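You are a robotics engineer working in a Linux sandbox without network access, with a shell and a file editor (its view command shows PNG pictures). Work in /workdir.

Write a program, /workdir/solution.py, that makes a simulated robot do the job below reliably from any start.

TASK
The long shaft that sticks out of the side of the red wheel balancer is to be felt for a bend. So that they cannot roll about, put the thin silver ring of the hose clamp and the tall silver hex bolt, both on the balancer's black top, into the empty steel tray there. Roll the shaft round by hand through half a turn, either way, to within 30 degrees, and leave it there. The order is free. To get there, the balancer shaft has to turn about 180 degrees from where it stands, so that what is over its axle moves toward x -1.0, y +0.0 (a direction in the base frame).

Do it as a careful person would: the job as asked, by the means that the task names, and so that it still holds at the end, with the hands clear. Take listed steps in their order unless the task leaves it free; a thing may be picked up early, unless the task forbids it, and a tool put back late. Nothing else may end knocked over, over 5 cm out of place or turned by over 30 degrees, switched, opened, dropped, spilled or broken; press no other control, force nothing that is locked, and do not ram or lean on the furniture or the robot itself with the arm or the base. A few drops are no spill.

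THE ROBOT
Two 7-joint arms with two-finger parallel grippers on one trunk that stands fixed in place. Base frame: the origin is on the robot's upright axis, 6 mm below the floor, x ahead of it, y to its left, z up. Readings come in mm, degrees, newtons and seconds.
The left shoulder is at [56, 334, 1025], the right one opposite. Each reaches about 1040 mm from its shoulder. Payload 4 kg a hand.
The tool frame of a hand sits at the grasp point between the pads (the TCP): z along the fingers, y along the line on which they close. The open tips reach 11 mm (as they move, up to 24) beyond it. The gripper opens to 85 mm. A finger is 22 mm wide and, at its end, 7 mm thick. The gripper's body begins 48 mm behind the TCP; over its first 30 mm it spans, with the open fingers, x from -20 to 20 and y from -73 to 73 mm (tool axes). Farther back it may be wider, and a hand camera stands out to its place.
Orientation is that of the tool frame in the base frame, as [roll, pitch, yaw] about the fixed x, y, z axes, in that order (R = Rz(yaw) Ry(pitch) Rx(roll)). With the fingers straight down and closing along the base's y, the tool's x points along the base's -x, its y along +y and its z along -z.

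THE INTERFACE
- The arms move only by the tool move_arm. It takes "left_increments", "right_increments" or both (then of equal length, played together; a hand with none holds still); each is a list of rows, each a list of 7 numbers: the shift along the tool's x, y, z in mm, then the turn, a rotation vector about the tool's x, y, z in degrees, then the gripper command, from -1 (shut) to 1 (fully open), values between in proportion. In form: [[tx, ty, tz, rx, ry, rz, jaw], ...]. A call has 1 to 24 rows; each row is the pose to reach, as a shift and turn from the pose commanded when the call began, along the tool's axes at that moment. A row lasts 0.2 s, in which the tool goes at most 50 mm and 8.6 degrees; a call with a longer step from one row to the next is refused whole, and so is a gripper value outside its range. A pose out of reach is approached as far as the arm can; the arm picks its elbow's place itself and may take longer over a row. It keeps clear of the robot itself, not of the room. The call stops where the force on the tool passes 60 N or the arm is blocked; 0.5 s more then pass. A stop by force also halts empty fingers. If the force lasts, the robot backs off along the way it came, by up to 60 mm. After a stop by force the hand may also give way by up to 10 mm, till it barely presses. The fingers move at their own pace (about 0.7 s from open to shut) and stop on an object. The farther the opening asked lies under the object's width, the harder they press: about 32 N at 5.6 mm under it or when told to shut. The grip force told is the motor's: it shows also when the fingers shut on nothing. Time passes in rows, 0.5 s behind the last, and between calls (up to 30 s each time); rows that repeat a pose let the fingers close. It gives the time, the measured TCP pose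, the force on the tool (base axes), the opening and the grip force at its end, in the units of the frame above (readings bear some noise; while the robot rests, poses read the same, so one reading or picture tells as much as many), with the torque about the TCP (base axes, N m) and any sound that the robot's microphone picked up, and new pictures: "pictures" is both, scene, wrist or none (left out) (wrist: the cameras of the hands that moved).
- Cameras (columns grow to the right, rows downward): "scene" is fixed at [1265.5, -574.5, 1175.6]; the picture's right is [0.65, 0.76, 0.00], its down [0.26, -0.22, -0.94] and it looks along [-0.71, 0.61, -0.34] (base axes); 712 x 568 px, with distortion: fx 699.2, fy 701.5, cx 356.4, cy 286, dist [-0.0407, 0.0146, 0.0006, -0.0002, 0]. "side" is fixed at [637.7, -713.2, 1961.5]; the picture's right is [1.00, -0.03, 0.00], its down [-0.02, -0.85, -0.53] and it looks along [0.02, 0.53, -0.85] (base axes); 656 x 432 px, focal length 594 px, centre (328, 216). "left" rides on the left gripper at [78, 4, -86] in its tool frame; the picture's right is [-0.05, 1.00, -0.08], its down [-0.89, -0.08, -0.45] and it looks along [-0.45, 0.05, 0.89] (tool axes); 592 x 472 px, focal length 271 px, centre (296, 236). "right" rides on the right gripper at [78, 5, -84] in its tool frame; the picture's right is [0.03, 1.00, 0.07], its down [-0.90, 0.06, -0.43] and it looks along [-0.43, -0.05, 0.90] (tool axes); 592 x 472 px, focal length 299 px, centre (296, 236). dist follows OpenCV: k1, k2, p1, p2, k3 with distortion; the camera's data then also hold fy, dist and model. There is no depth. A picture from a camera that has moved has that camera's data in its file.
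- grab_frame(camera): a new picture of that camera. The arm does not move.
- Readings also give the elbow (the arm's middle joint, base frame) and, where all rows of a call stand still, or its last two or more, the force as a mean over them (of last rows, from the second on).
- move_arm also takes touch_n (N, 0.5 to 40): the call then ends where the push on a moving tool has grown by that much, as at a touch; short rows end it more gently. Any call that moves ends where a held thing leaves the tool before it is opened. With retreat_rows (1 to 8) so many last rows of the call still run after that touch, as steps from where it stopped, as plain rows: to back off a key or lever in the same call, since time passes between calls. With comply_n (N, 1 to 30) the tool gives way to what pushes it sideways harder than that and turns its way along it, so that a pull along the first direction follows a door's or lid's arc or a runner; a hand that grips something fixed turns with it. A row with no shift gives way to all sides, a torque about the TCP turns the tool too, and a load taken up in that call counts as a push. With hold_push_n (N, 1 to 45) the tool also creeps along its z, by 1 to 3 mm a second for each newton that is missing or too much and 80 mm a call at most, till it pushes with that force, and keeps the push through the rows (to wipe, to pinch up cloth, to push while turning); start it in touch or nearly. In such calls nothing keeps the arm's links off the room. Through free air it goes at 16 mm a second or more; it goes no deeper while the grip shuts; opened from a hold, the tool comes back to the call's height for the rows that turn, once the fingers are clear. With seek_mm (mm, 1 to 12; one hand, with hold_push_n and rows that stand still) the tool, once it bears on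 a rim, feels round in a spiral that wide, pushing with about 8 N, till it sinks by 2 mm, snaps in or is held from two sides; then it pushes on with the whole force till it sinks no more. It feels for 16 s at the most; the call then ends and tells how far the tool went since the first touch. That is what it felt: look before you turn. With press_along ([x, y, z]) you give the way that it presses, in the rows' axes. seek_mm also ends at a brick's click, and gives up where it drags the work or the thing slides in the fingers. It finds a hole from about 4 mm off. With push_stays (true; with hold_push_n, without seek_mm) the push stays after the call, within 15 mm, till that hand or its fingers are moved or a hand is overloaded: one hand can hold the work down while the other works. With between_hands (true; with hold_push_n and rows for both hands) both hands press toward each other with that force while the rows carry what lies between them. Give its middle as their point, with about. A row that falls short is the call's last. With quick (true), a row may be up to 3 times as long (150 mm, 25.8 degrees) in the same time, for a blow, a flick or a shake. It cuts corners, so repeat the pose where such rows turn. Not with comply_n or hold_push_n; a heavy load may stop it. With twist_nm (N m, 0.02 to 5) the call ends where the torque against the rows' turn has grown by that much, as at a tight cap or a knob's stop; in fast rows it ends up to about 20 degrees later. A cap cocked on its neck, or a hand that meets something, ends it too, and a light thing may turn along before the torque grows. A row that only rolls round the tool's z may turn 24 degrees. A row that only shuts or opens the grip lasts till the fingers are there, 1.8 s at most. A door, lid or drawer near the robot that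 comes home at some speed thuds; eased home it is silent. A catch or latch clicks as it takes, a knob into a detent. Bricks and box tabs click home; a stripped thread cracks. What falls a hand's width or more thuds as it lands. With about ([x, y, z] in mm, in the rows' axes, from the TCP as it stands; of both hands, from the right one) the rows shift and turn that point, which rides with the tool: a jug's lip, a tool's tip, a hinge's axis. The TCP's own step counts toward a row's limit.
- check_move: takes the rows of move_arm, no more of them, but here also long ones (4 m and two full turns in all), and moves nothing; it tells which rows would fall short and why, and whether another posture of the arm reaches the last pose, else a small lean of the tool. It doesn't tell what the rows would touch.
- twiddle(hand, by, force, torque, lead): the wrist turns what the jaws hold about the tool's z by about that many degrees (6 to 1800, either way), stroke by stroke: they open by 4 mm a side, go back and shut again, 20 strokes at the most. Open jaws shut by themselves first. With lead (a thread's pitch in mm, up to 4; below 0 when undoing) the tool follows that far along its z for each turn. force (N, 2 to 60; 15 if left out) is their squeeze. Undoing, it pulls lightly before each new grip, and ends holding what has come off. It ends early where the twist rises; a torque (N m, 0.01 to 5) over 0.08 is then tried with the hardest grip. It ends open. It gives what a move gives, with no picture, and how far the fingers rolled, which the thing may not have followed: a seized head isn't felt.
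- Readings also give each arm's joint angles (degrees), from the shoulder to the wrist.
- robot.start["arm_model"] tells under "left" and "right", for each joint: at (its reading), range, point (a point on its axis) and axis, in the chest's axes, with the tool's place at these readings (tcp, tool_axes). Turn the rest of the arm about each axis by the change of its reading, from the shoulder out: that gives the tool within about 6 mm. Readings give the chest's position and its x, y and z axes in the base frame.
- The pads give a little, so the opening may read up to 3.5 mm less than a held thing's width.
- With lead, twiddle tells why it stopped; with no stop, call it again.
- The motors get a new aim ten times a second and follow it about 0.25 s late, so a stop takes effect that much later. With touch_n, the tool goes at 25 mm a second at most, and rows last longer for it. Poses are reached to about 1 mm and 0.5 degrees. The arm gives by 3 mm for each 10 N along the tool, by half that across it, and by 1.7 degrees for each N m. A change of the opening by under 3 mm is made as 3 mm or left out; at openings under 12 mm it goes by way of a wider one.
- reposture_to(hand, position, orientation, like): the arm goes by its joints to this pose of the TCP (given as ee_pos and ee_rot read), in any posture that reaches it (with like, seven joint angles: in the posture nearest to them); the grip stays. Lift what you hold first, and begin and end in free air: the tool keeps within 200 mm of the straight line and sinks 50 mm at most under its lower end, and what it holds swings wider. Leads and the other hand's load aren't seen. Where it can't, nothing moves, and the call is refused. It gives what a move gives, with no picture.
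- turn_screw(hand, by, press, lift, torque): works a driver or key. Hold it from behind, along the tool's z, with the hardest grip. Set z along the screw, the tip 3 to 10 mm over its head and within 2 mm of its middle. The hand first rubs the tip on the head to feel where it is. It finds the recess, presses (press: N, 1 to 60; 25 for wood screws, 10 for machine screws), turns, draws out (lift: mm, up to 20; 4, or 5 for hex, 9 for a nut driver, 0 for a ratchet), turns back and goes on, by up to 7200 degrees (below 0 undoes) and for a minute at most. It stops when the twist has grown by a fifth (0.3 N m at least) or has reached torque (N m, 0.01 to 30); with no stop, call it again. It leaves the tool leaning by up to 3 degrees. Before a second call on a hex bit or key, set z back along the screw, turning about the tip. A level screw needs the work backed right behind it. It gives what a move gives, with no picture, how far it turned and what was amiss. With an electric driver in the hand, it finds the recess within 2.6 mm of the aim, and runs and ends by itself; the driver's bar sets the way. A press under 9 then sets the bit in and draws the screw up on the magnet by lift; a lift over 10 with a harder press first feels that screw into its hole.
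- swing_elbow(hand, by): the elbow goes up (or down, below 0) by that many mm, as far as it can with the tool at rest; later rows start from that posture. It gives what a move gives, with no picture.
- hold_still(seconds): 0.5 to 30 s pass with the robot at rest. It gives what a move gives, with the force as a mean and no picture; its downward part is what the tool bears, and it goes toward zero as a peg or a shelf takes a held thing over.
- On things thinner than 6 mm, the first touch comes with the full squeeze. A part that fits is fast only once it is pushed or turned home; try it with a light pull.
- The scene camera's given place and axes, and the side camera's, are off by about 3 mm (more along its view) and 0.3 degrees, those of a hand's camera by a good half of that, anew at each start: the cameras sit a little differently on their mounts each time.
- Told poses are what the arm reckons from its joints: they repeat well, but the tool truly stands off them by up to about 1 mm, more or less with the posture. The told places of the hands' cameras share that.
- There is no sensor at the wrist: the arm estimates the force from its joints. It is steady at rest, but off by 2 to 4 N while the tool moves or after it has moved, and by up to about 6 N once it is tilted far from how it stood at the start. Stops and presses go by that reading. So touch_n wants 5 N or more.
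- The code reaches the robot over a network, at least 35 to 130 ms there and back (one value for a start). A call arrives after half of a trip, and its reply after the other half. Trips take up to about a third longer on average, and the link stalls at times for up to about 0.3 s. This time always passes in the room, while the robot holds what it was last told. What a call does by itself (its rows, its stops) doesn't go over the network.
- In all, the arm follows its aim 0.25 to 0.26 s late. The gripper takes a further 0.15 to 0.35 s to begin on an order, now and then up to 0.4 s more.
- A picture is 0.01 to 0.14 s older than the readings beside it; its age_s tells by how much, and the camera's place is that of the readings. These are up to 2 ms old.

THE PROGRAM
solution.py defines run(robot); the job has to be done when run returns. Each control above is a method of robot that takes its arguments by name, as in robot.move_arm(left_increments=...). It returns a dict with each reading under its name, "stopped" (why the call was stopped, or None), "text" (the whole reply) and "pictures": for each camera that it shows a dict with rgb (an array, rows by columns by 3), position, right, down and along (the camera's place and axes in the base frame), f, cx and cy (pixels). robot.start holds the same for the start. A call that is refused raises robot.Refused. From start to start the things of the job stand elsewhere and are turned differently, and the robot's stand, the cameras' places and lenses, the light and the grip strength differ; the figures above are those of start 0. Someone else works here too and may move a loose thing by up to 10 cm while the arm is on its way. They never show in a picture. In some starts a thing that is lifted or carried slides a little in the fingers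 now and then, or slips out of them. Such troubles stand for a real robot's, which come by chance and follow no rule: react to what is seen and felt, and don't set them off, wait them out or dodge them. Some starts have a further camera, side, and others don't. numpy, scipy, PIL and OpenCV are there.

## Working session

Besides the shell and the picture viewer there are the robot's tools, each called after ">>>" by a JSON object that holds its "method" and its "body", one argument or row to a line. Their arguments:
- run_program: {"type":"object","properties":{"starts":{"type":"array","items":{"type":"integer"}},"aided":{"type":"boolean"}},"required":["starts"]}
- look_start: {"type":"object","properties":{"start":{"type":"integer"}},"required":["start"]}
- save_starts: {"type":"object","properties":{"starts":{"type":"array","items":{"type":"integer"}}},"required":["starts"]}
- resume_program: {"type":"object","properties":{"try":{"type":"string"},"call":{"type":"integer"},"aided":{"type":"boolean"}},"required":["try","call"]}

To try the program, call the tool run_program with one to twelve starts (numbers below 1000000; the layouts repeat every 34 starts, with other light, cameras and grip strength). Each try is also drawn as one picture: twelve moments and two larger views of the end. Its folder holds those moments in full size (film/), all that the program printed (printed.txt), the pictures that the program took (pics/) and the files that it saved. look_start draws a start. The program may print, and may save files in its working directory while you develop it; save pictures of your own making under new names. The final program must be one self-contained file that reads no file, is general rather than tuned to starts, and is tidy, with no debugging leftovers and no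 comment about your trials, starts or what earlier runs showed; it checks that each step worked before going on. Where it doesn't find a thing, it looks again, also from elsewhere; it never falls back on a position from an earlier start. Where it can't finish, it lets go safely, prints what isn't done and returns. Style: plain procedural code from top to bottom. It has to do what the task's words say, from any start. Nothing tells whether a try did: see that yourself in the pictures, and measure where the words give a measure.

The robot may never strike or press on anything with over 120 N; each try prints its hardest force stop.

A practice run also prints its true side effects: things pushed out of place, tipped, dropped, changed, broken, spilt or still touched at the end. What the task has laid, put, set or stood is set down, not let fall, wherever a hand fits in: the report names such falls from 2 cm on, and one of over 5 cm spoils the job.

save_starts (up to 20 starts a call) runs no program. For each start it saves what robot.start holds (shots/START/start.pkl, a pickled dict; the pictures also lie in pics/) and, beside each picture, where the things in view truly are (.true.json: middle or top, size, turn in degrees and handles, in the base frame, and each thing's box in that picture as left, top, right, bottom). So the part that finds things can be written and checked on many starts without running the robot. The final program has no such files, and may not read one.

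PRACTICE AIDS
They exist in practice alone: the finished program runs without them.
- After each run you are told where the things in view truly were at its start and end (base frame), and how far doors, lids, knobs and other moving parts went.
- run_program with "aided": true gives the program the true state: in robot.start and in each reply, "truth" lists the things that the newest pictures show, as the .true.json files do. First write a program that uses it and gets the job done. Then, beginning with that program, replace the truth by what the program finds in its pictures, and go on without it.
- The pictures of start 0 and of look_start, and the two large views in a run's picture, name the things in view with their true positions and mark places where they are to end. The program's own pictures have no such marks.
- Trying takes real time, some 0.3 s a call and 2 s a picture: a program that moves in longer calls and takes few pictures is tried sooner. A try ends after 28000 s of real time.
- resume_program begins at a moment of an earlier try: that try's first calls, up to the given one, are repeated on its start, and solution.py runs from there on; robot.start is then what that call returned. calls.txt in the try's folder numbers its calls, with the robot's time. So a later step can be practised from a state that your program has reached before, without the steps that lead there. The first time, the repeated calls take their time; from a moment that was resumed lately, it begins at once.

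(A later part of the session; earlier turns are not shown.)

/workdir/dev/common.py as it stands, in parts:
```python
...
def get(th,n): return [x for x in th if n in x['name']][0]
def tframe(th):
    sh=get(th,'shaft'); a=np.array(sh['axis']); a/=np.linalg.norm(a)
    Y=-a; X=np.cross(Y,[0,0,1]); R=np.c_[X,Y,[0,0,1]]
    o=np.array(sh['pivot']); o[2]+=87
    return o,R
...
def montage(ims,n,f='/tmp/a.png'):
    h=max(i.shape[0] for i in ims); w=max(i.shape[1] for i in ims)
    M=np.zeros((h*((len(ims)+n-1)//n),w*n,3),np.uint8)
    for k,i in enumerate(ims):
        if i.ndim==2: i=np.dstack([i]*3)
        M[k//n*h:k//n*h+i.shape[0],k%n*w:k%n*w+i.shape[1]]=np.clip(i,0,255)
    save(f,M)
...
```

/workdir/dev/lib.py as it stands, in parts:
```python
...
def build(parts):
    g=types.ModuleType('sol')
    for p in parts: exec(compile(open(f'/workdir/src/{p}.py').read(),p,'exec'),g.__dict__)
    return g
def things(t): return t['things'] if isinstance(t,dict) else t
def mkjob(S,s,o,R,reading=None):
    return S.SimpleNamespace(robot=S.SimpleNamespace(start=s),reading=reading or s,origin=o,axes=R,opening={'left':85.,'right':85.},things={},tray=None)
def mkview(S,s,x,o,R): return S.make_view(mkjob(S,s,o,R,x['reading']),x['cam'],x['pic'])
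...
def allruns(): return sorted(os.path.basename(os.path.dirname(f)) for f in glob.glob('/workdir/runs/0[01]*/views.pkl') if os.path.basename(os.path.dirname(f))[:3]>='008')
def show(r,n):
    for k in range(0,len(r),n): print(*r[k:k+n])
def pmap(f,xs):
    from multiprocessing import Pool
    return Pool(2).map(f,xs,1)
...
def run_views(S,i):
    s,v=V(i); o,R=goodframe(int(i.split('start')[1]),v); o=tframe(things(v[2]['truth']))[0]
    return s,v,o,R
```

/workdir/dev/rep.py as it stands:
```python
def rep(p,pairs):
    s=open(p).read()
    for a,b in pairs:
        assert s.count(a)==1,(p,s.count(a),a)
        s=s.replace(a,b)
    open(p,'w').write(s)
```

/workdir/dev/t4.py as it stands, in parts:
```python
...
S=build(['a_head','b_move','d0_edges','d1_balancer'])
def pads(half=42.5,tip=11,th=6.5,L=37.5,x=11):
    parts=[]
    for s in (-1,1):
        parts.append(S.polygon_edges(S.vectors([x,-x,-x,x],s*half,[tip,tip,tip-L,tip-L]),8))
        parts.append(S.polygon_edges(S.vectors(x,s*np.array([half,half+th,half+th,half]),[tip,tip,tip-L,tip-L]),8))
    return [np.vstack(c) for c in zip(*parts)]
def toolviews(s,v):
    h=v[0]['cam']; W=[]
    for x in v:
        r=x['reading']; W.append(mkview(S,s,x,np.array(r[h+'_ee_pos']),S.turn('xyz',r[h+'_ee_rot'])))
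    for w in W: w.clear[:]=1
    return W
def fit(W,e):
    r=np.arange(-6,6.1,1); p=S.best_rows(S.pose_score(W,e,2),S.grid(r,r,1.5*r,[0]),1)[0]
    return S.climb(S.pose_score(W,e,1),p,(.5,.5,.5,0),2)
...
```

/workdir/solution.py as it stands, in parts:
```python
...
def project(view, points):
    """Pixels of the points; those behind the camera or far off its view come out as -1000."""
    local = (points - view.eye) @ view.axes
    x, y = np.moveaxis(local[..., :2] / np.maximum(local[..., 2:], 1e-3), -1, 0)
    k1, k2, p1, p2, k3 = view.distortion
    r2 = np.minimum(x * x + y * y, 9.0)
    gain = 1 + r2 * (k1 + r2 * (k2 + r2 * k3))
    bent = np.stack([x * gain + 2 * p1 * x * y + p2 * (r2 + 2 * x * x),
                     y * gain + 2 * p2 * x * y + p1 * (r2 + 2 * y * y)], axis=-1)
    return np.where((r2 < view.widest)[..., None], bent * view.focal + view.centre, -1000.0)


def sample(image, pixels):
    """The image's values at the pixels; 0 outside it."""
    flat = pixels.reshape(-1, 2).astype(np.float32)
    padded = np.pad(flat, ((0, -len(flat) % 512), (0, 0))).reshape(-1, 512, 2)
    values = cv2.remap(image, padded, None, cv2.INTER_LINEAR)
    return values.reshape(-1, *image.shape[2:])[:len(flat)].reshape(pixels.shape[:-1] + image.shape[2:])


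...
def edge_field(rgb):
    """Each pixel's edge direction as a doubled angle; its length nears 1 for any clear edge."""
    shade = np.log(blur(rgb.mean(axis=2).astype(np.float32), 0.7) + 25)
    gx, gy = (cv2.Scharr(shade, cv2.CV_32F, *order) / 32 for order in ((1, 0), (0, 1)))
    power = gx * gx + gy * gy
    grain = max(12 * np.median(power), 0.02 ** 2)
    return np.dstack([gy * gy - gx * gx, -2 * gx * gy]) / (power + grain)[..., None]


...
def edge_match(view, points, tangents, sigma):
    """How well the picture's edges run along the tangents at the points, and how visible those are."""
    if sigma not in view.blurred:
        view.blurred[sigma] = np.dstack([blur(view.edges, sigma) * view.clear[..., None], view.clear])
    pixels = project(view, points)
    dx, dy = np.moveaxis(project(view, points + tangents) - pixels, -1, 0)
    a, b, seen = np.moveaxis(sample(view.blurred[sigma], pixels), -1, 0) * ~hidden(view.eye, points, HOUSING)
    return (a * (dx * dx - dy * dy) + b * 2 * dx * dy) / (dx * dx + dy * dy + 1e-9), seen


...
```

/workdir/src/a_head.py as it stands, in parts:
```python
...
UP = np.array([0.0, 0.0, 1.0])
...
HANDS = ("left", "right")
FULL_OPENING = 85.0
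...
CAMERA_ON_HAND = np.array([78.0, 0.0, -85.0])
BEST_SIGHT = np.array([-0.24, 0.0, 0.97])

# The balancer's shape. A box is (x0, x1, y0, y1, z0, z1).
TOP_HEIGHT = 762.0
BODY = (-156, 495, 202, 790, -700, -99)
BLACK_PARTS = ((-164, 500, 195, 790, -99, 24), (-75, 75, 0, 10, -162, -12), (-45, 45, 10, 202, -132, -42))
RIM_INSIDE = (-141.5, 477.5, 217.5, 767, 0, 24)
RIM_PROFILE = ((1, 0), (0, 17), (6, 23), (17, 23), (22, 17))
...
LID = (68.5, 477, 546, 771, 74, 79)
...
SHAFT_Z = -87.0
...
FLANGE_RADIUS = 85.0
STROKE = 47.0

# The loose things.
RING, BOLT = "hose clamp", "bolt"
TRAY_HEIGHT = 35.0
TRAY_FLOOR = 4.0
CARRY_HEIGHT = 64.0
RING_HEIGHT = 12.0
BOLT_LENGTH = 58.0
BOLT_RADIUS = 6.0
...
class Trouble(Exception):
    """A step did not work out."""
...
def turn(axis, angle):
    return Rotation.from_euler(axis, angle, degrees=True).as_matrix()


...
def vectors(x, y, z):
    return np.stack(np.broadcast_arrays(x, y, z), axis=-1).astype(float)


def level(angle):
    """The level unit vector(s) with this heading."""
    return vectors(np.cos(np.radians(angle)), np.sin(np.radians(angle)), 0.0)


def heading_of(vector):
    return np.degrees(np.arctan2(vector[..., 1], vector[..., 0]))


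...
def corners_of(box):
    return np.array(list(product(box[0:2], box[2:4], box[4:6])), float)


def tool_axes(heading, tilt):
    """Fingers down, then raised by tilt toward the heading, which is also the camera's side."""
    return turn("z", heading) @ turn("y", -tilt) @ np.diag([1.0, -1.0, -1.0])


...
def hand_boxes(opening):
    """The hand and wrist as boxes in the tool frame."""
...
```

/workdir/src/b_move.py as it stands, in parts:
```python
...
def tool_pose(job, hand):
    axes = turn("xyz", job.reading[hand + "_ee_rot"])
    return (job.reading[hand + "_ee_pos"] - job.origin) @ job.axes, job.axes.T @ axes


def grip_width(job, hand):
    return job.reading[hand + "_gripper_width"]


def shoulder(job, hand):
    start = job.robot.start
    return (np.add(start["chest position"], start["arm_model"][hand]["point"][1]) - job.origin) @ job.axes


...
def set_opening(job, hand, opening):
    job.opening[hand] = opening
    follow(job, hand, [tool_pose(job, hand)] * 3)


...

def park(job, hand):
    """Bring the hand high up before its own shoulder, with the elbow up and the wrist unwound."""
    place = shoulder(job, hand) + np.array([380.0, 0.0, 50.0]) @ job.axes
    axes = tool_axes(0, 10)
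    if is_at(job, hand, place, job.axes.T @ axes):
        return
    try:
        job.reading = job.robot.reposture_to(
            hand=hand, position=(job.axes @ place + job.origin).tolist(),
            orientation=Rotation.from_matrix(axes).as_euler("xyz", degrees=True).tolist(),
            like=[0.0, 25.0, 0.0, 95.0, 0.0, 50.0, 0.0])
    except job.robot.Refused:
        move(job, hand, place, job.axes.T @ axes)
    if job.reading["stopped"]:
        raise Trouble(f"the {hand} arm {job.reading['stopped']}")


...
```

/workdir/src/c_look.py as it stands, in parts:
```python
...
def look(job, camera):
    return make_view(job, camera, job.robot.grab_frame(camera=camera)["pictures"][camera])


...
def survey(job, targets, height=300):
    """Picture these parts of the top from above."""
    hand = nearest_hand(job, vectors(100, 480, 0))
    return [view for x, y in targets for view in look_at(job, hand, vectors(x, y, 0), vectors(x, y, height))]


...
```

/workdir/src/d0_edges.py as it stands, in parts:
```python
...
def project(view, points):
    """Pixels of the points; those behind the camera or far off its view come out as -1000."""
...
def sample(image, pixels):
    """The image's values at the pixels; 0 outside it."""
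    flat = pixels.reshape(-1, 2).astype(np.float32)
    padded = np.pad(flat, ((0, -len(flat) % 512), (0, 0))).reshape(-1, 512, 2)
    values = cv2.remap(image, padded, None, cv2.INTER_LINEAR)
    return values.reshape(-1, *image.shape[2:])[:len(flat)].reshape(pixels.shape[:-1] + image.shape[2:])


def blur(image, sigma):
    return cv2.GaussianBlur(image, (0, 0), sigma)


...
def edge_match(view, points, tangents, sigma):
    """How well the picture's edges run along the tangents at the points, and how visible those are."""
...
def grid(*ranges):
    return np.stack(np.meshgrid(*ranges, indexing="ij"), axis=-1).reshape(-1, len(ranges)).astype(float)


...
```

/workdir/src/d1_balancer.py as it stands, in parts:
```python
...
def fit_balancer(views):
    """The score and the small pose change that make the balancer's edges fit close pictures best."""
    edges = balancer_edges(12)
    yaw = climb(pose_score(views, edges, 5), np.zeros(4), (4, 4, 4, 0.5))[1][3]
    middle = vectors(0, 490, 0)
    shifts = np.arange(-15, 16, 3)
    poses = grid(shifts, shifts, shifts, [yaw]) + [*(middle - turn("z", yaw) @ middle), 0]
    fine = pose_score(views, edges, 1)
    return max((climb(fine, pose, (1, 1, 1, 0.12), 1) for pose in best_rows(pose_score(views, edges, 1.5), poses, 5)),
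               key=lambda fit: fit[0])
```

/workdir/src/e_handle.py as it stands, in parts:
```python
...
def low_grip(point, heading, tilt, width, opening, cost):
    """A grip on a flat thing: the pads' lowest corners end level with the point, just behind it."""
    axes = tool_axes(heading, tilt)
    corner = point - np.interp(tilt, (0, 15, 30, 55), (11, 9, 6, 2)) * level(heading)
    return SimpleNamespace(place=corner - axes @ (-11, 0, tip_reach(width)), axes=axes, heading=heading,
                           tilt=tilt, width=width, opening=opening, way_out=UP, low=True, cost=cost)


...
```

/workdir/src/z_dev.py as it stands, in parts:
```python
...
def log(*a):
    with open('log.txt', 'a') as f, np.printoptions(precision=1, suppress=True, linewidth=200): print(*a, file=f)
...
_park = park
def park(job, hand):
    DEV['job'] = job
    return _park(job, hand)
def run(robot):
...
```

View /tmp/a.png

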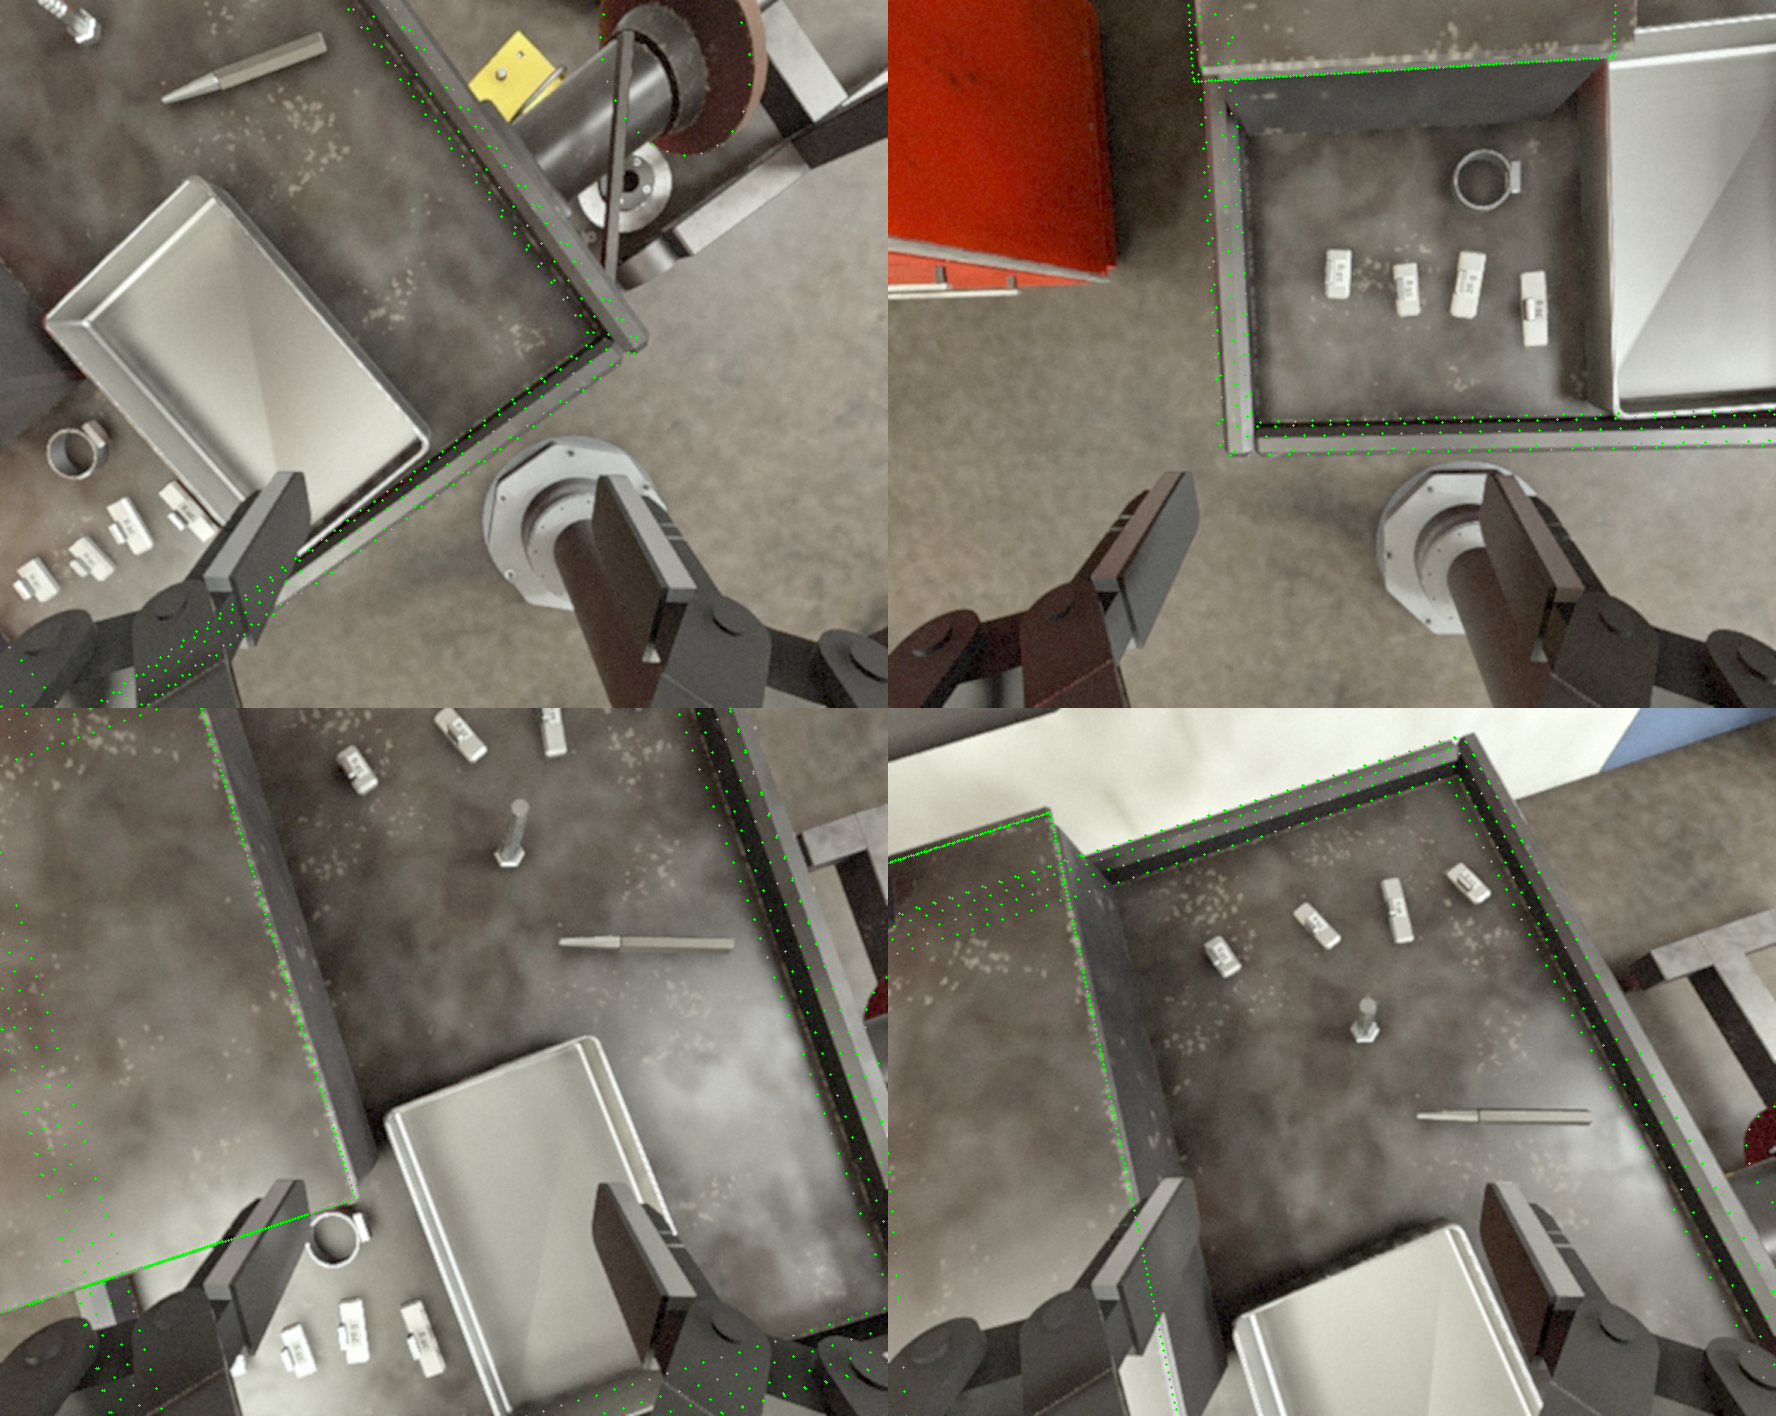

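```bash
cd /workdir/dev && export OMP_NUM_THREADS=1 && cat > t6.py <<'E'
from t4 import *
ims=[]
for i in ('009_start105','009_start102','010_start134'):
    s,v,o,R=run_views(S,i); W=toolviews(s,v[3:10]); c=fit(W,pads())[1][:3]; w=W[0]
    w.rgb=np.mean([x.rgb for x in W],0).astype(np.float32)
    for sg in (-1,1):
        # face x=11: y 38..54, z -32..16 ; face y=42.5: x -16..16
        Z,Y=np.meshgrid(np.arange(16,-32,-.125),np.arange(38,54,.125),indexing='ij'); a=S.sample(w.rgb,S.project(w,S.vectors(11,sg*Y,Z)+c))
        Z,X=np.meshgrid(np.arange(16,-32,-.125),np.arange(-16,16,.125),indexing='ij'); b=S.sample(w.rgb,S.project(w,S.vectors(X,sg*42.5,Z)+c))
        m=(np.hstack([b,a])/255)**.6*255; m[::32,::4]=(0,255,0); m[::4,::32]=(0,255,0); ims.append(m)
montage(ims,3)
E
python3 t6.py
```

```text
(no output)
```

View /tmp/a.png

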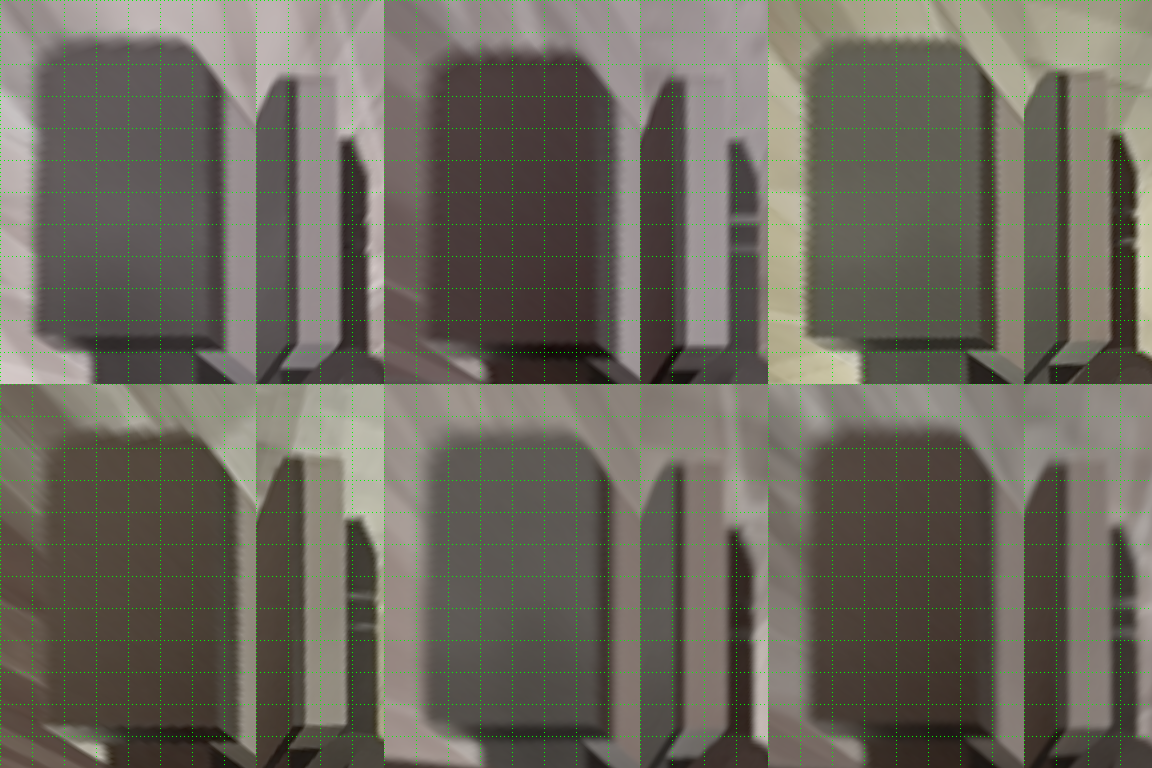

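```bash
cd /workdir/dev && export OMP_NUM_THREADS=1 && python3 - <<'E'
from rep import rep
rep('t4.py',[("S.vectors([x,-x,-x,x],s*half,[tip,tip,tip-L,tip-L])","S.vectors([10.5,-11.3,-11.3,10.5],s*half,[10.7,10.7,-26,-26])"),
("s*np.array([half,half+th,half+th,half]),[tip,tip,tip-L,tip-L]","s*np.array([43.4,48.5,48.5,43.4]),[7,7,-26.7,-26.7]")])
E
cat > t5.py <<'E'
from t4 import *
def height(views):
    pts=S.grid(np.arange(-120,460,2.),np.arange(240,745,2.),[0]); out=[]
    hs=np.arange(-15,16,1.)
    for z in hs:
        m=np.array([[S.edge_match(w,pts+z*S.UP,S.level(a),1)[0] for a in (0,45)] for w in views])
        out.append((m.sum(0)**2).sum()-(m**2).sum())
    return hs[np.argmax(out)],max(out)/np.median(out)
def height2(views):
    pts=np.stack(np.meshgrid(np.arange(-120,460,1.),np.arange(240,745,1.),0),-1)[:,:,0]; out=[]
    hs=np.arange(-15,16,1.); T=[]
    for w in views:
        g=np.log(w.rgb.mean(2).astype(np.float32)+15); d=S.blur(g,.8)-S.blur(g,3); T.append(d/np.sqrt(S.blur(d*d,6)+1e-4)*w.clear)
    for z in hs:
        m=np.array([S.sample(t,S.project(w,pts[::2,::2]+z*S.UP)) for w,t in zip(views,T)])
        out.append((m.sum(0)**2).sum()-(m**2).sum())
    return hs[np.argmax(out)],max(out)/np.abs(out).mean()
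def one(i):
    s,v,o,R=run_views(S,i); h=v[3]['cam']; W=toolviews(s,v[3:10]); c=fit(W,pads())[1]
    x0=dict(reading=s,cam=h,pic=s['pictures'][h]); x1=[x for x in v[:2] if x['cam']==h][0]
    out=[int(i[9:])]
    for xs in ([x0],[x1],[x0,x1]):
        sc,d=fit(toolviews(s,xs),pads()); out+=[sc,*(d-c)[:3]]
    B=[mkview(S,s,x,o,R) for x in v[3:10]]
    for b,w in zip(B,W): b.eye=b.eye-b.axes@w.axes.T@d[:3]
    t=time.time()
    return out+[*height2(B),time.time()-t]
np.set_printoptions(precision=2,suppress=True,linewidth=150)
A=np.array(pmap(one,allruns())); print(A); print(A.mean(0)); print(A.std(0))
E
python3 t5.py
```

```text
[[ 70.     0.59  -0.12  -0.75  -0.38   0.53   0.12   0.     0.12   0.49   0.12  -0.38  -0.25   0.     2.47   1.27]
 [ 75.     0.49   0.     0.12  -0.12   0.57  -0.12  -0.25   0.     0.51   0.    -0.12  -0.12   1.     2.3    1.31]
 [ 84.     0.58   0.12  -0.12   0.12   0.53   0.     0.12   0.38   0.55   0.12   0.     0.25   1.     2.11   1.12]
 [ 92.     0.54   0.12   0.25  -0.25   0.53   0.12  -0.38   0.12   0.49   0.12   0.    -0.12   0.     2.17   1.11]
 [ 97.     0.53  -0.12  -0.25  -0.25   0.51   0.     0.25   0.     0.48   0.     0.    -0.25   0.     1.88   1.2 ]
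 [102.     0.54   0.12   0.5   -0.25   0.6    0.     0.5   -0.25   0.57   0.     0.5   -0.25   0.     2.34   1.27]
 [103.     0.53   0.     0.12  -0.25   0.57  -0.25   0.25  -0.38   0.54  -0.12   0.25  -0.25   0.     2.12   1.34]
 [104.     0.59   0.    -0.5   -0.38   0.5    0.12  -0.12  -0.25   0.53   0.12  -0.25  -0.38   1.     2.61   1.33]
 [105.     0.6    0.62   0.12  -0.12   0.62   0.12   0.25   0.25   0.6    0.38   0.25   0.     0.     2.03   1.52]
 [106.     0.51   0.25   0.     0.12   0.59  -0.25   0.     0.     0.53   0.     0.     0.     0.     2.37   1.52]
 [107.     0.52   0.12   0.38  -0.25   0.52   0.     0.12   0.12   0.51   0.12   0.25  -0.12   0.     2.21   1.4 ]
 [108.     0.63  -0.38   0.12  -0.25   0.54  -0.12  -0.12  -0.25   0.58  -0.25   0.    -0.38   0.     2.28   1.42]
 [109.     0.52   0.5   -0.12  -0.25   0.59   0.38  -0.12   0.12   0.55   0.38  -0.12   0.     1.     1.89   1.39]
 [110.     0.62  -0.12  -0.5   -0.12   0.64  -0.38  -0.12   0.     0.61  -0.25  -0.25   0.    -1.     2.34   1.39]
 [111.     0.49   0.     0.    -0.12   0.52  -0.12   0.     0.38   0.5   -0.12   0.     0.12  -1.     2.16   1.45]
 [126.     0.54   0.5    0.12   0.25   0.59   0.12   0.38   0.     0.54   0.25   0.25   0.12   0.     2.46   1.4 ]
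 [135.     0.5   -0.12   0.    -0.12   0.49   0.25  -0.12   0.25   0.48   0.12   0.     0.     1.     2.5    1.32]
 [105.     0.6    0.62   0.25   0.     0.62   0.12   0.38   0.38   0.6    0.38   0.38   0.12   0.     2.03   1.37]
 [108.     0.63  -0.25   0.25  -0.25   0.54   0.     0.    -0.25   0.58  -0.12   0.12  -0.38   0.     2.28   1.42]
 [115.     0.52   0.12  -0.12  -0.12   0.47  -0.12  -0.25   0.25   0.49  -0.12  -0.12   0.25   1.     2.21   1.38]
 [120.     0.55   0.12  -0.25  -0.38   0.54   0.     0.     0.38   0.53   0.    -0.12  -0.12   0.     2.24   1.38]
 [127.     0.53   0.25  -0.25  -0.12   0.5   -0.12   0.    -0.38   0.48   0.    -0.25  -0.12   0.     2.1    1.43]
 [129.     0.5    0.38   0.12  -0.12   0.59   0.12   0.     0.     0.54   0.25   0.12  -0.12   0.     2.57   1.29]
 [132.     0.51   0.38  -0.12   0.12   0.58   0.12  -0.5    0.38   0.53   0.25  -0.25   0.25  -1.     2.32   1.35]
 [134.     0.57   0.5    0.12  -0.12   0.62   0.12  -0.25  -0.25   0.57   0.25   0.    -0.12   0.     2.18   1.27]]
[108.56   0.55   0.14  -0.02  -0.14   0.56   0.01   0.     0.04   0.53   0.07   0.01  -0.07   0.12   2.25   1.35]
[16.6   0.04  0.27  0.28  0.16  0.05  0.17  0.24  0.24  0.04  0.18  0.21  0.19  0.59  0.19  0.1 ]
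```

```bash
cd /workdir && export OMP_NUM_THREADS=1 && cd dev && python3 - <<'E'
from rep import rep
rep('../src/a_head.py',[
('''def heading_of(vector):''','''def unit(vector):
    return vector / np.linalg.norm(vector, axis=-1, keepdims=True)


def heading_of(vector):'''),
('''BEST_SIGHT = np.array([-0.24, 0.0, 0.97])
''','''BEST_SIGHT = np.array([-0.24, 0.0, 0.97])
OPEN_PAD_FACES = np.array([[(10.5, 42.5, 10.7), (-11.3, 42.5, 10.7), (-11.3, 42.5, -26), (10.5, 42.5, -26)],
                           [(11, 43.4, 7), (11, 48.5, 7), (11, 48.5, -26.7), (11, 43.4, -26.7)]])
'''),
('''STROKE = 47.0
''','''STROKE = 47.0
SURVEY_TARGETS = np.array([(-70, 300), (-70, 500), (-70, 700), (20, 620), (140, 470), (270, 400), (140, 290)])
'''),
('''TRAY_HEIGHT = 35.0
''','''TRAY_LENGTH = 240.0
TRAY_WIDTH = 162.0
TRAY_HEIGHT = 35.0
'''),
('''RING_HEIGHT = 12.0
''','''RING_RADIUS = 19.5
RING_HEIGHT = 12.0
'''),
])
E
cat > ../src/d0_edges.py <<'E'
# ---------------------------------------------------------------- reading pictures

def project(view, points):
    """Pixels of the points; those behind the camera or far off its view come out as -1000."""
    local = (points - view.eye) @ view.axes
    x, y = np.moveaxis(local[..., :2] / np.maximum(local[..., 2:], 1e-3), -1, 0)
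    k1, k2, p1, p2, k3 = view.distortion
    r2 = np.minimum(x * x + y * y, 9.0)
    gain = 1 + r2 * (k1 + r2 * (k2 + r2 * k3))
    bent = np.stack([x * gain + 2 * p1 * x * y + p2 * (r2 + 2 * x * x),
                     y * gain + 2 * p2 * x * y + p1 * (r2 + 2 * y * y)], axis=-1)
    return np.where((r2 < view.widest)[..., None], bent * view.focal + view.centre, -1000.0)


def sample(image, pixels):
    """The image's values at the pixels; 0 outside it."""
    flat = pixels.reshape(-1, 2).astype(np.float32)
    padded = np.pad(flat, ((0, -len(flat) % 512), (0, 0))).reshape(-1, 512, 2)
    values = cv2.remap(image, padded, None, cv2.INTER_LINEAR)
    return values.reshape(-1, *image.shape[2:])[:len(flat)].reshape(pixels.shape[:-1] + image.shape[2:])


def blur(image, sigma):
    return cv2.GaussianBlur(image, (0, 0), sigma)


def edge_field(shade):
    """Each pixel's edge direction as a doubled angle; its length nears 1 for any clear edge."""
    gx, gy = (cv2.Scharr(shade, cv2.CV_32F, *order) / 32 for order in ((1, 0), (0, 1)))
    power = gx * gx + gy * gy
    grain = max(12 * np.median(power), 0.02 ** 2)
    return np.dstack([gy * gy - gx * gx, -2 * gx * gy]) / (power + grain)[..., None]


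def texture(shade):
    """The fine marks in a picture, brought to an even contrast."""
    marks = shade - blur(shade, 3)
    return marks / np.sqrt(blur(marks * marks, 6) + 1e-4)


def bare_view(picture, origin, axes):
    """A picture with its camera's data in the given frame."""
    rgb, distortion = np.asarray(picture["rgb"], np.float32), picture.get("dist")
    shade = np.log(blur(rgb.mean(axis=2), 0.7) + 25)
    return SimpleNamespace(
        eye=(picture["position"] - origin) @ axes,
        axes=axes.T @ np.column_stack([picture["right"], picture["down"], picture["along"]]),
        focal=np.array([picture["f"], picture.get("fy", picture["f"])]),
        centre=np.array([picture["cx"], picture["cy"]]) - 0.5,
        distortion=np.zeros(5) if distortion is None else distortion,
        widest=(0.6 * np.hypot(*shade.shape) / picture["f"]) ** 2,
        rgb=rgb, shade=shade, edges=edge_field(shade), clear=np.ones_like(shade), blurred={})


def make_view(job, camera, picture):
    """A picture in the job's frame, with the hands masked out."""
    view = bare_view(picture, job.origin, job.axes)
    view.eye += view.axes @ job.camera_error.get(camera, np.zeros(3))
    for hand in HANDS:
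        place, tool = tool_pose(job, hand)
        for box in hand_boxes(grip_width(job, hand))[:-4 if hand == camera else None]:
            local = (place + corners_of(box) @ tool.T - view.eye) @ view.axes
            if local[:, 2].max() > 20:
                pixels = local[:, :2] / np.maximum(local[:, 2:], 5) * view.focal + view.centre
                cv2.fillConvexPoly(view.clear, cv2.convexHull(pixels.astype(np.int32)), 0)
    view.clear = cv2.erode(view.clear, np.ones((13, 13), np.uint8))
    return view


def entry(eye, rays, box):
    """At how many times its length each ray from the eye enters the box; infinite if it misses."""
    first, second = (box[0::2] - eye) / (rays + 1e-9), (box[1::2] - eye) / (rays + 1e-9)
    enter, leave = np.minimum(first, second).max(axis=-1), np.maximum(first, second).min(axis=-1)
    return np.where((enter < leave) & (leave > 0), enter, np.inf)


def edge_match(view, points, tangents, sigma):
    """How well the picture's edges run along the tangents at the points, and how visible those are."""
    if sigma not in view.blurred:
        view.blurred[sigma] = np.dstack([blur(view.edges, sigma) * view.clear[..., None], view.clear])
    pixels = project(view, points)
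    dx, dy = np.moveaxis(project(view, points + tangents) - pixels, -1, 0)
    in_sight = entry(view.eye, points - view.eye, LID) > 0.95
    a, b, seen = np.moveaxis(sample(view.blurred[sigma], pixels), -1, 0) * in_sight
    return (a * (dx * dx - dy * dy) + b * 2 * dx * dy) / (dx * dx + dy * dy + 1e-9), seen


def outline_score(views, outline, sigma):
    """How well outlines follow the edges in the pictures that show them, from -1 to 1.

    The outline is a function of the eye that gives rows of points and their tangents.
    """
    matches = np.array([edge_match(view, *outline(view.eye), sigma) for view in views])
    match, seen = matches.sum(axis=(0, -1))
    return match / np.maximum(seen, matches.shape[-1] * min(0.6 * len(views), 1.5))


def turned(points, yaws):
    """The points turned about the upright axis by each of the yaws."""
    return points[..., :1] * level(yaws)[:, None] + points[..., 1:2] * level(yaws + 90)[:, None] + points * UP


def posed(edges, poses):
    """The outlines of a body with these edges, at each of the poses (x, y, z, yaw)."""
    points, tangents = (turned(part, poses[:, 3]) for part in edges)
    return lambda eye: (poses[:, None, :3] + points, tangents)


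def joined(parts):
    return [np.concatenate(column, axis=-2) for column in zip(*parts)]


def polygon_edges(corners, count):
    """Points and tangents along the sides of one polygon, or of several."""
    sides = np.roll(corners, -1, axis=-2) - corners
    points = corners[..., None, :] + (np.arange(count)[:, None] + 0.5) / count * sides[..., None, :]
    tangents = np.repeat(unit(sides), count, axis=-2)
    return points.reshape(tangents.shape), tangents


def rectangle_edges(x0, x1, y0, y1, z, count):
    return polygon_edges(np.stack([vectors(x, y, z) for x, y in ((x0, y0), (x1, y0), (x1, y1), (x0, y1))], -2), count)


def circle_edges(radius, z, count):
    angles = np.arange(count) * 360 / count
    return np.multiply.outer(radius, level(angles)) + np.multiply.outer(z, [UP]), level(angles + 90)


def rod_outline(starts, ends, radius, count):
    """The outlines of round rods: their two sides, as seen from the eye."""
    axles = np.linspace(starts, ends, count, axis=1)

    def outline(eye):
        sides = radius * unit(np.cross(eye - starts, ends - starts))[:, None]
        return np.hstack([axles + sides, axles - sides]), unit(ends - starts)[:, None]
    return outline


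# ---------------------------------------------------------------- searching

def grid(*ranges):
    return np.stack(np.meshgrid(*ranges, indexing="ij"), axis=-1).reshape(-1, len(ranges)).astype(float)


def best_rows(score, rows, count):
    """The rows of figures that a score rates highest. A score rates many rows at once."""
    scores = np.concatenate([score(part) for part in np.array_split(rows, len(rows) // 400 + 1)])
    return rows[np.argsort(-scores)[:count]]


def distinct(rows, gap, count):
    """The first rows that lie at least this gap apart."""
    kept = []
    while len(rows) and len(kept) < count:
        kept.append(rows[0])
        rows = rows[np.linalg.norm(rows - rows[0], axis=1) > gap]
    return kept


def climb(score, start, steps, halvings=3):
    """Improve a row of figures by ever smaller steps. Returns its score and the row."""
    best = np.array(start, float)
    offsets = np.array(list(product(*((0, -step, step) if step else (0,) for step in steps))), float)
    for _ in range(40):
        scores = score(best + offsets)
        best = best + offsets[scores.argmax()]
        if scores.argmax() == 0:
            offsets, halvings = offsets / 2, halvings - 1
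            if halvings < 0:
                break
    return scores.max(), best


def best_of(options):
    return max(options, key=lambda option: option[0])


E
cat > ../src/d1_balancer.py <<'E'
# ---------------------------------------------------------------- finding the balancer

def camera_error(job, hand):
    """How far the hand's camera sits off its told place, judged by where it sees the open pads."""
    view = bare_view(job.robot.grab_frame(camera=hand)["pictures"][hand], *tool_pose(job, hand))
    edges = joined([polygon_edges(face * (1, side, 1), 8) for face in OPEN_PAD_FACES for side in (-1, 1)])
    shifts = np.arange(-7, 8)
    rough = best_rows(pose_score([view], edges, 2), grid(shifts, shifts, 1.5 * shifts, [0]), 1)[0]
    score, pose = climb(pose_score([view], edges, 1), rough, (0.5, 0.5, 0.5, 0), 2)
    return -pose[:3] @ view.axes if score > 0.35 else np.zeros(3)


def red_score(view, spacing):
    """A score for the balancer's poses: is the picture red where its body shows, and not elsewhere on it?"""
    red, green, _ = np.moveaxis(blur(view.rgb, 1.5), -1, 0)
    redness = blur(np.clip(((red - green) / (red + green + 15) - 0.35) / 0.2, 0, 1), spacing / 3)
    pixels = grid(*(np.arange(spacing / 2, size, spacing) for size in redness.shape[::-1]))
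    rays = vectors(*((pixels - view.centre) / view.focal).T, 1) @ view.axes.T
    is_red, clear = (sample(image, project(view, view.eye + 500 * rays)) for image in (redness, view.clear))

    def score(poses):
        eyes, local_rays = turned((view.eye - poses[:, :3])[:, None], -poses[:, 3]), turned(rays, -poses[:, 3])
        body = entry(eyes, local_rays, BODY)
        black = np.min([entry(eyes, local_rays, box) for box in BLACK_PARTS], axis=0)
        return (clear * ((body < black) * (2 * is_red - 1) - (black < body) * is_red)).mean(axis=1)
    return score


def flange_edges():
    points, tangents = (part @ turn("x", 90) for part in circle_edges(FLANGE_RADIUS, 0, 24))
    return points + SHAFT_Z * UP, tangents


def balancer_edges(count):
    """The clear edges of the balancer: its rim, the housing's lid and the flange."""
    rim = [rectangle_edges(*np.add(RIM_INSIDE[:4], (-out, out, -out, out)), z, count) for out, z in RIM_PROFILE]
    return joined(rim + [rectangle_edges(*LID[:4], LID[5], 3 * count), flange_edges()])


def pose_score(views, edges, sigma):
    """A score for the poses (x, y, z, yaw) of a body with these edges."""
    return lambda poses: outline_score(views, posed(edges, poses), sigma)


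def search_balancer(views):
    """The score and the pose of the balancer in the base frame: first by its red body, then by its edges."""
    rough, fine = ([red_score(view, spacing) for view in views] for spacing in (36, 18))
    edges = balancer_edges(10)

    def both(sigma):
        return lambda rows: pose_score(views, edges, sigma)(rows) + sum(score(rows) for score in fine)

    poses = grid(np.arange(0, 1001, 60), np.arange(-1100, 601, 60), [TOP_HEIGHT], np.arange(-72, 73, 12))
    poses = best_rows(lambda rows: sum(score(rows) for score in rough), poses, 300)
    offsets = grid(np.arange(-22.5, 30, 15), np.arange(-22.5, 30, 15), [0], np.arange(-4.8, 6, 2.4))
    poses = best_rows(pose_score(views, balancer_edges(4), 6), (poses[:, None] + offsets).reshape(-1, 4), 600)
    fits = [climb(pose_score(views, edges, 3), pose, (6, 6, 4, 0.8), 2)[1] for pose in best_rows(both(6), poses, 8)]
    return climb(pose_score(views, edges, 1.5), best_rows(both(3), np.array(fits), 1)[0], (2, 2, 2, 0.25), 2)


def top_height(views):
    """The height at which the pictures agree on the marks in the top's paint."""
    points = grid(np.arange(*RIM_INSIDE[0:2], 2), np.arange(*RIM_INSIDE[2:4], 2), [0])
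    textures = [texture(view.shade) * view.clear for view in views]

    def agreement(z):
        marks = np.array([sample(image, project(view, points + z * UP)) for view, image in zip(views, textures)])
        return (marks.sum(axis=0) ** 2).sum() - (marks ** 2).sum()
    return max(range(-20, 21), key=agreement)


def fit_balancer(views):
    """The score and the small pose change that make the balancer's edges fit close pictures best."""
    edges, z = balancer_edges(12), top_height(views)
    yaw = climb(pose_score(views, edges, 5), (0, 0, z, 0), (4, 4, 0, 0.5))[1][3]
    middle = vectors(0, 490, 0)
    shifts = np.arange(-20, 21, 2)
    poses = grid(shifts, shifts, [z], [yaw]) + [*(middle - turn("z", yaw) @ middle), 0]
    return best_of(climb(pose_score(views, edges, 1), pose, (1, 1, 0, 0.12), 1)
                   for pose in best_rows(pose_score(views, edges, 1.5), poses, 5))


def shift_frame(job, pose, views):
    """Move the job's frame to this pose, and the views with it."""
    axes = turn("z", pose[3])
    job.origin, job.axes = job.origin + job.axes @ pose[:3], job.axes @ axes
    for view in views:
        view.eye, view.axes = (view.eye - pose[:3]) @ axes, axes.T @ view.axes


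def find_balancer(job):
    """Set the job's frame on the balancer, first from afar, then from above. Returns the pictures from above."""
    for hand in HANDS:
        park(job, hand)
        set_opening(job, hand, FULL_OPENING)
        job.camera_error[hand] = camera_error(job, hand)
    for heading, tilt in ((0, 10), (0, 35), (-35, 25), (35, 25)):
        job.origin, job.axes = np.zeros(3), np.eye(3)
        for hand in HANDS:
            park(job, hand, heading, tilt)
        score, pose = search_balancer([look(job, camera) for camera in (*HANDS, "scene")])
        log('# search', score, pose)
        if score > 0.22:
            shift_frame(job, pose, [])
            views = survey(job, SURVEY_TARGETS)
            score, pose = fit_balancer(views)
            log('# fit', score, pose)
            if score > 0.33:
                shift_frame(job, pose, views)
                return views
    raise Trouble("the balancer is not seen")


E
python3 - <<'E'
from rep import rep
rep('../src/b_move.py',[("def park(job, hand):","def park(job, hand, heading=0, tilt=10):"),("axes = tool_axes(0, 10)","axes = tool_axes(heading, tilt)")])
rep('../src/z_dev.py',[("def park(job, hand):","def park(job, *a):"),("_park(job, hand)","_park(job, *a)")])
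rep('lib.py',[("things={},tray=None)","things={},tray=None,camera_error=s.get('ce',{}))"),
("    return s,v,o,R\n","""    s['ce']={}
    for h in ('left','right'):
        job=mkjob(S,s,o,R); job.robot.grab_frame=lambda camera: s; s['ce'][h]=S.camera_error(job,h)
    return s,v,o,R
"""),
("o=tframe(things(v[2]['truth']))[0]","o=tframe(things([x for x in v if x['cam']=='scene'][0]['truth']))[0]"),
("    g=types.ModuleType('sol')\n","    g=types.ModuleType('sol'); g.log=lambda *a: None\n")])
E
cat > t2.py <<'E'
from lib import *
S=build(['a_head','b_move','d0_edges','d1_balancer'])
def one(i):
    s,v,o,R=run_views(S,i); t=time.time()
    g=S.search_balancer([mkview(S,s,x,np.zeros(3),np.eye(3)) for x in v[:3]]); o2=g[1][:3]; R2=S.turn('z',g[1][3]); m=np.array([0,490,0])
    out=i[9:]+' %.2f %s'%(g[0],((o2+R2@m-o-R@m)@R).round().astype(int))
    W=[mkview(S,s,x,o2,R2) for x in v[3:10]]
    sc,p=S.fit_balancer(W); o3=o2+R2@p[:3]; R3=R2@S.turn('z',p[3])
    out+=' %.2f %s %.1f'%(sc,((o3+R3@m-o-R@m)@R).round().astype(int),S.heading_of(R3[:,0])-S.heading_of(R[:,0]))
    return out+' %.0fs |'%(time.time()-t)
if __name__=='__main__': show(pmap(one,allruns()),3)
E
python3 t2.py
```

```text
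70 0.32 [ 6 -1 -4] 0.46 [4 0 5] -0.1 10s | 75 0.31 [ 2  5 -3] 0.38 [ 1 -1  3] -0.1 10s | 84 0.28 [1 1 5] 0.47 [3 0 1] -0.2 10s |
92 0.34 [ 4 10  4] 0.46 [4 0 4] -0.2 11s | 97 0.28 [ 1  0 -3] 0.46 [3 1 0] -0.1 11s | 102 0.26 [ 0 -3 -4] 0.50 [0 2 6] -0.2 11s |
103 0.31 [0 2 2] 0.54 [1 1 0] -0.2 11s | 104 0.25 [ 5 12 -6] 0.39 [3 0 6] -0.1 10s | 105 0.39 [0 1 6] 0.50 [-1  2  1] -0.1 10s |
106 0.32 [-1  1  4] 0.42 [0 1 2] 0.0 10s | 107 0.27 [ 3  7 -4] 0.46 [0 3 0] -0.0 10s | 108 0.28 [ 2  6 -2] 0.50 [2 1 0] -0.2 11s |
109 0.30 [-4  0  2] 0.42 [-2 -1  3] 0.1 11s | 110 0.35 [1 2 4] 0.51 [0 0 4] -0.1 11s | 111 0.29 [ 1 11 -6] 0.40 [ 0  1 -1] -0.1 11s |
126 0.30 [1 3 0] 0.46 [0 3 0] -0.2 11s | 135 0.22 [ 4  2 -7] 0.36 [1 1 0] -0.2 11s | 105 0.39 [0 1 6] 0.50 [-1  2  1] -0.1 11s |
108 0.28 [ 2  6 -2] 0.50 [2 1 0] -0.2 10s | 115 0.24 [-2  1  4] 0.45 [2 2 0] -0.2 11s | 120 0.25 [ 0 12 -3] 0.44 [1 4 3] 0.1 11s |
127 0.28 [-3  3  0] 0.43 [-2  2  0] -0.2 10s | 129 0.30 [-4 14  2] 0.46 [ 0 -1 -2] -0.2 10s | 132 0.24 [-2  3 -2] 0.45 [-2  1 -2] -0.1 11s |
134 0.27 [ 0 -1  6] 0.43 [1 1 0] -0.1 11s |
```

```bash
cd /workdir/dev && export OMP_NUM_THREADS=1 && python3 - <<'E'
from rep import rep
rep('lib.py',[("job=mkjob(S,s,o,R); job.robot.grab","job=mkjob(S,s,np.zeros(3),np.eye(3)); job.robot.grab")])
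rep('../src/d0_edges.py',[("points - view.eye, LID)","points - view.eye, (*LID[:4], 0, LID[4]))")])
E
python3 t2.py
```

```text
70 0.33 [ 3 -2 -5] 0.49 [2 0 0] -0.1 10s | 75 0.31 [ 2  6 -4] 0.39 [1 1 1] -0.1 10s | 84 0.28 [0 0 5] 0.48 [1 0 1] -0.3 11s |
92 0.33 [ 1 12  2] 0.47 [2 1 0] -0.1 10s | 97 0.28 [ 0  1 -4] 0.47 [1 0 0] -0.1 9s | 102 0.26 [-2 -2 -4] 0.50 [-1  2  0] -0.1 10s |
103 0.31 [0 2 1] 0.53 [0 2 0] -0.1 10s | 104 0.25 [ 4 16 -8] 0.40 [2 1 1] -0.1 10s | 105 0.38 [-1  2  6] 0.51 [-1  2  0] -0.1 10s |
106 0.31 [-1  1  4] 0.41 [0 2 0] -0.0 10s | 107 0.27 [ 2  5 -3] 0.47 [1 3 0] -0.0 9s | 108 0.27 [ 1  5 -3] 0.51 [1 1 0] -0.1 10s |
109 0.29 [-4  1  2] 0.43 [-2  0  0] 0.2 9s | 110 0.34 [1 1 4] 0.52 [0 2 0] -0.0 9s | 111 0.29 [ 0 11 -6] 0.41 [-1  1 -1] -0.2 10s |
126 0.31 [0 2 0] 0.46 [0 2 0] -0.1 9s | 135 0.21 [ 3  3 -8] 0.37 [0 1 1] 0.1 10s | 105 0.38 [-1  2  6] 0.51 [-1  2  0] -0.1 10s |
108 0.27 [ 1  5 -3] 0.51 [1 1 0] -0.1 10s | 115 0.25 [-4  3  2] 0.46 [0 2 0] -0.0 10s | 120 0.25 [ 0 12 -3] 0.48 [1 2 0] -0.0 10s |
127 0.28 [-2  3  0] 0.45 [-1  2  0] -0.2 9s | 129 0.31 [-4  9  6] 0.47 [0 2 0] -0.1 9s | 132 0.24 [-1  2 -1] 0.47 [ 0  1 -1] -0.2 9s |
134 0.28 [-1  0  4] 0.42 [0 1 0] -0.1 9s |
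```

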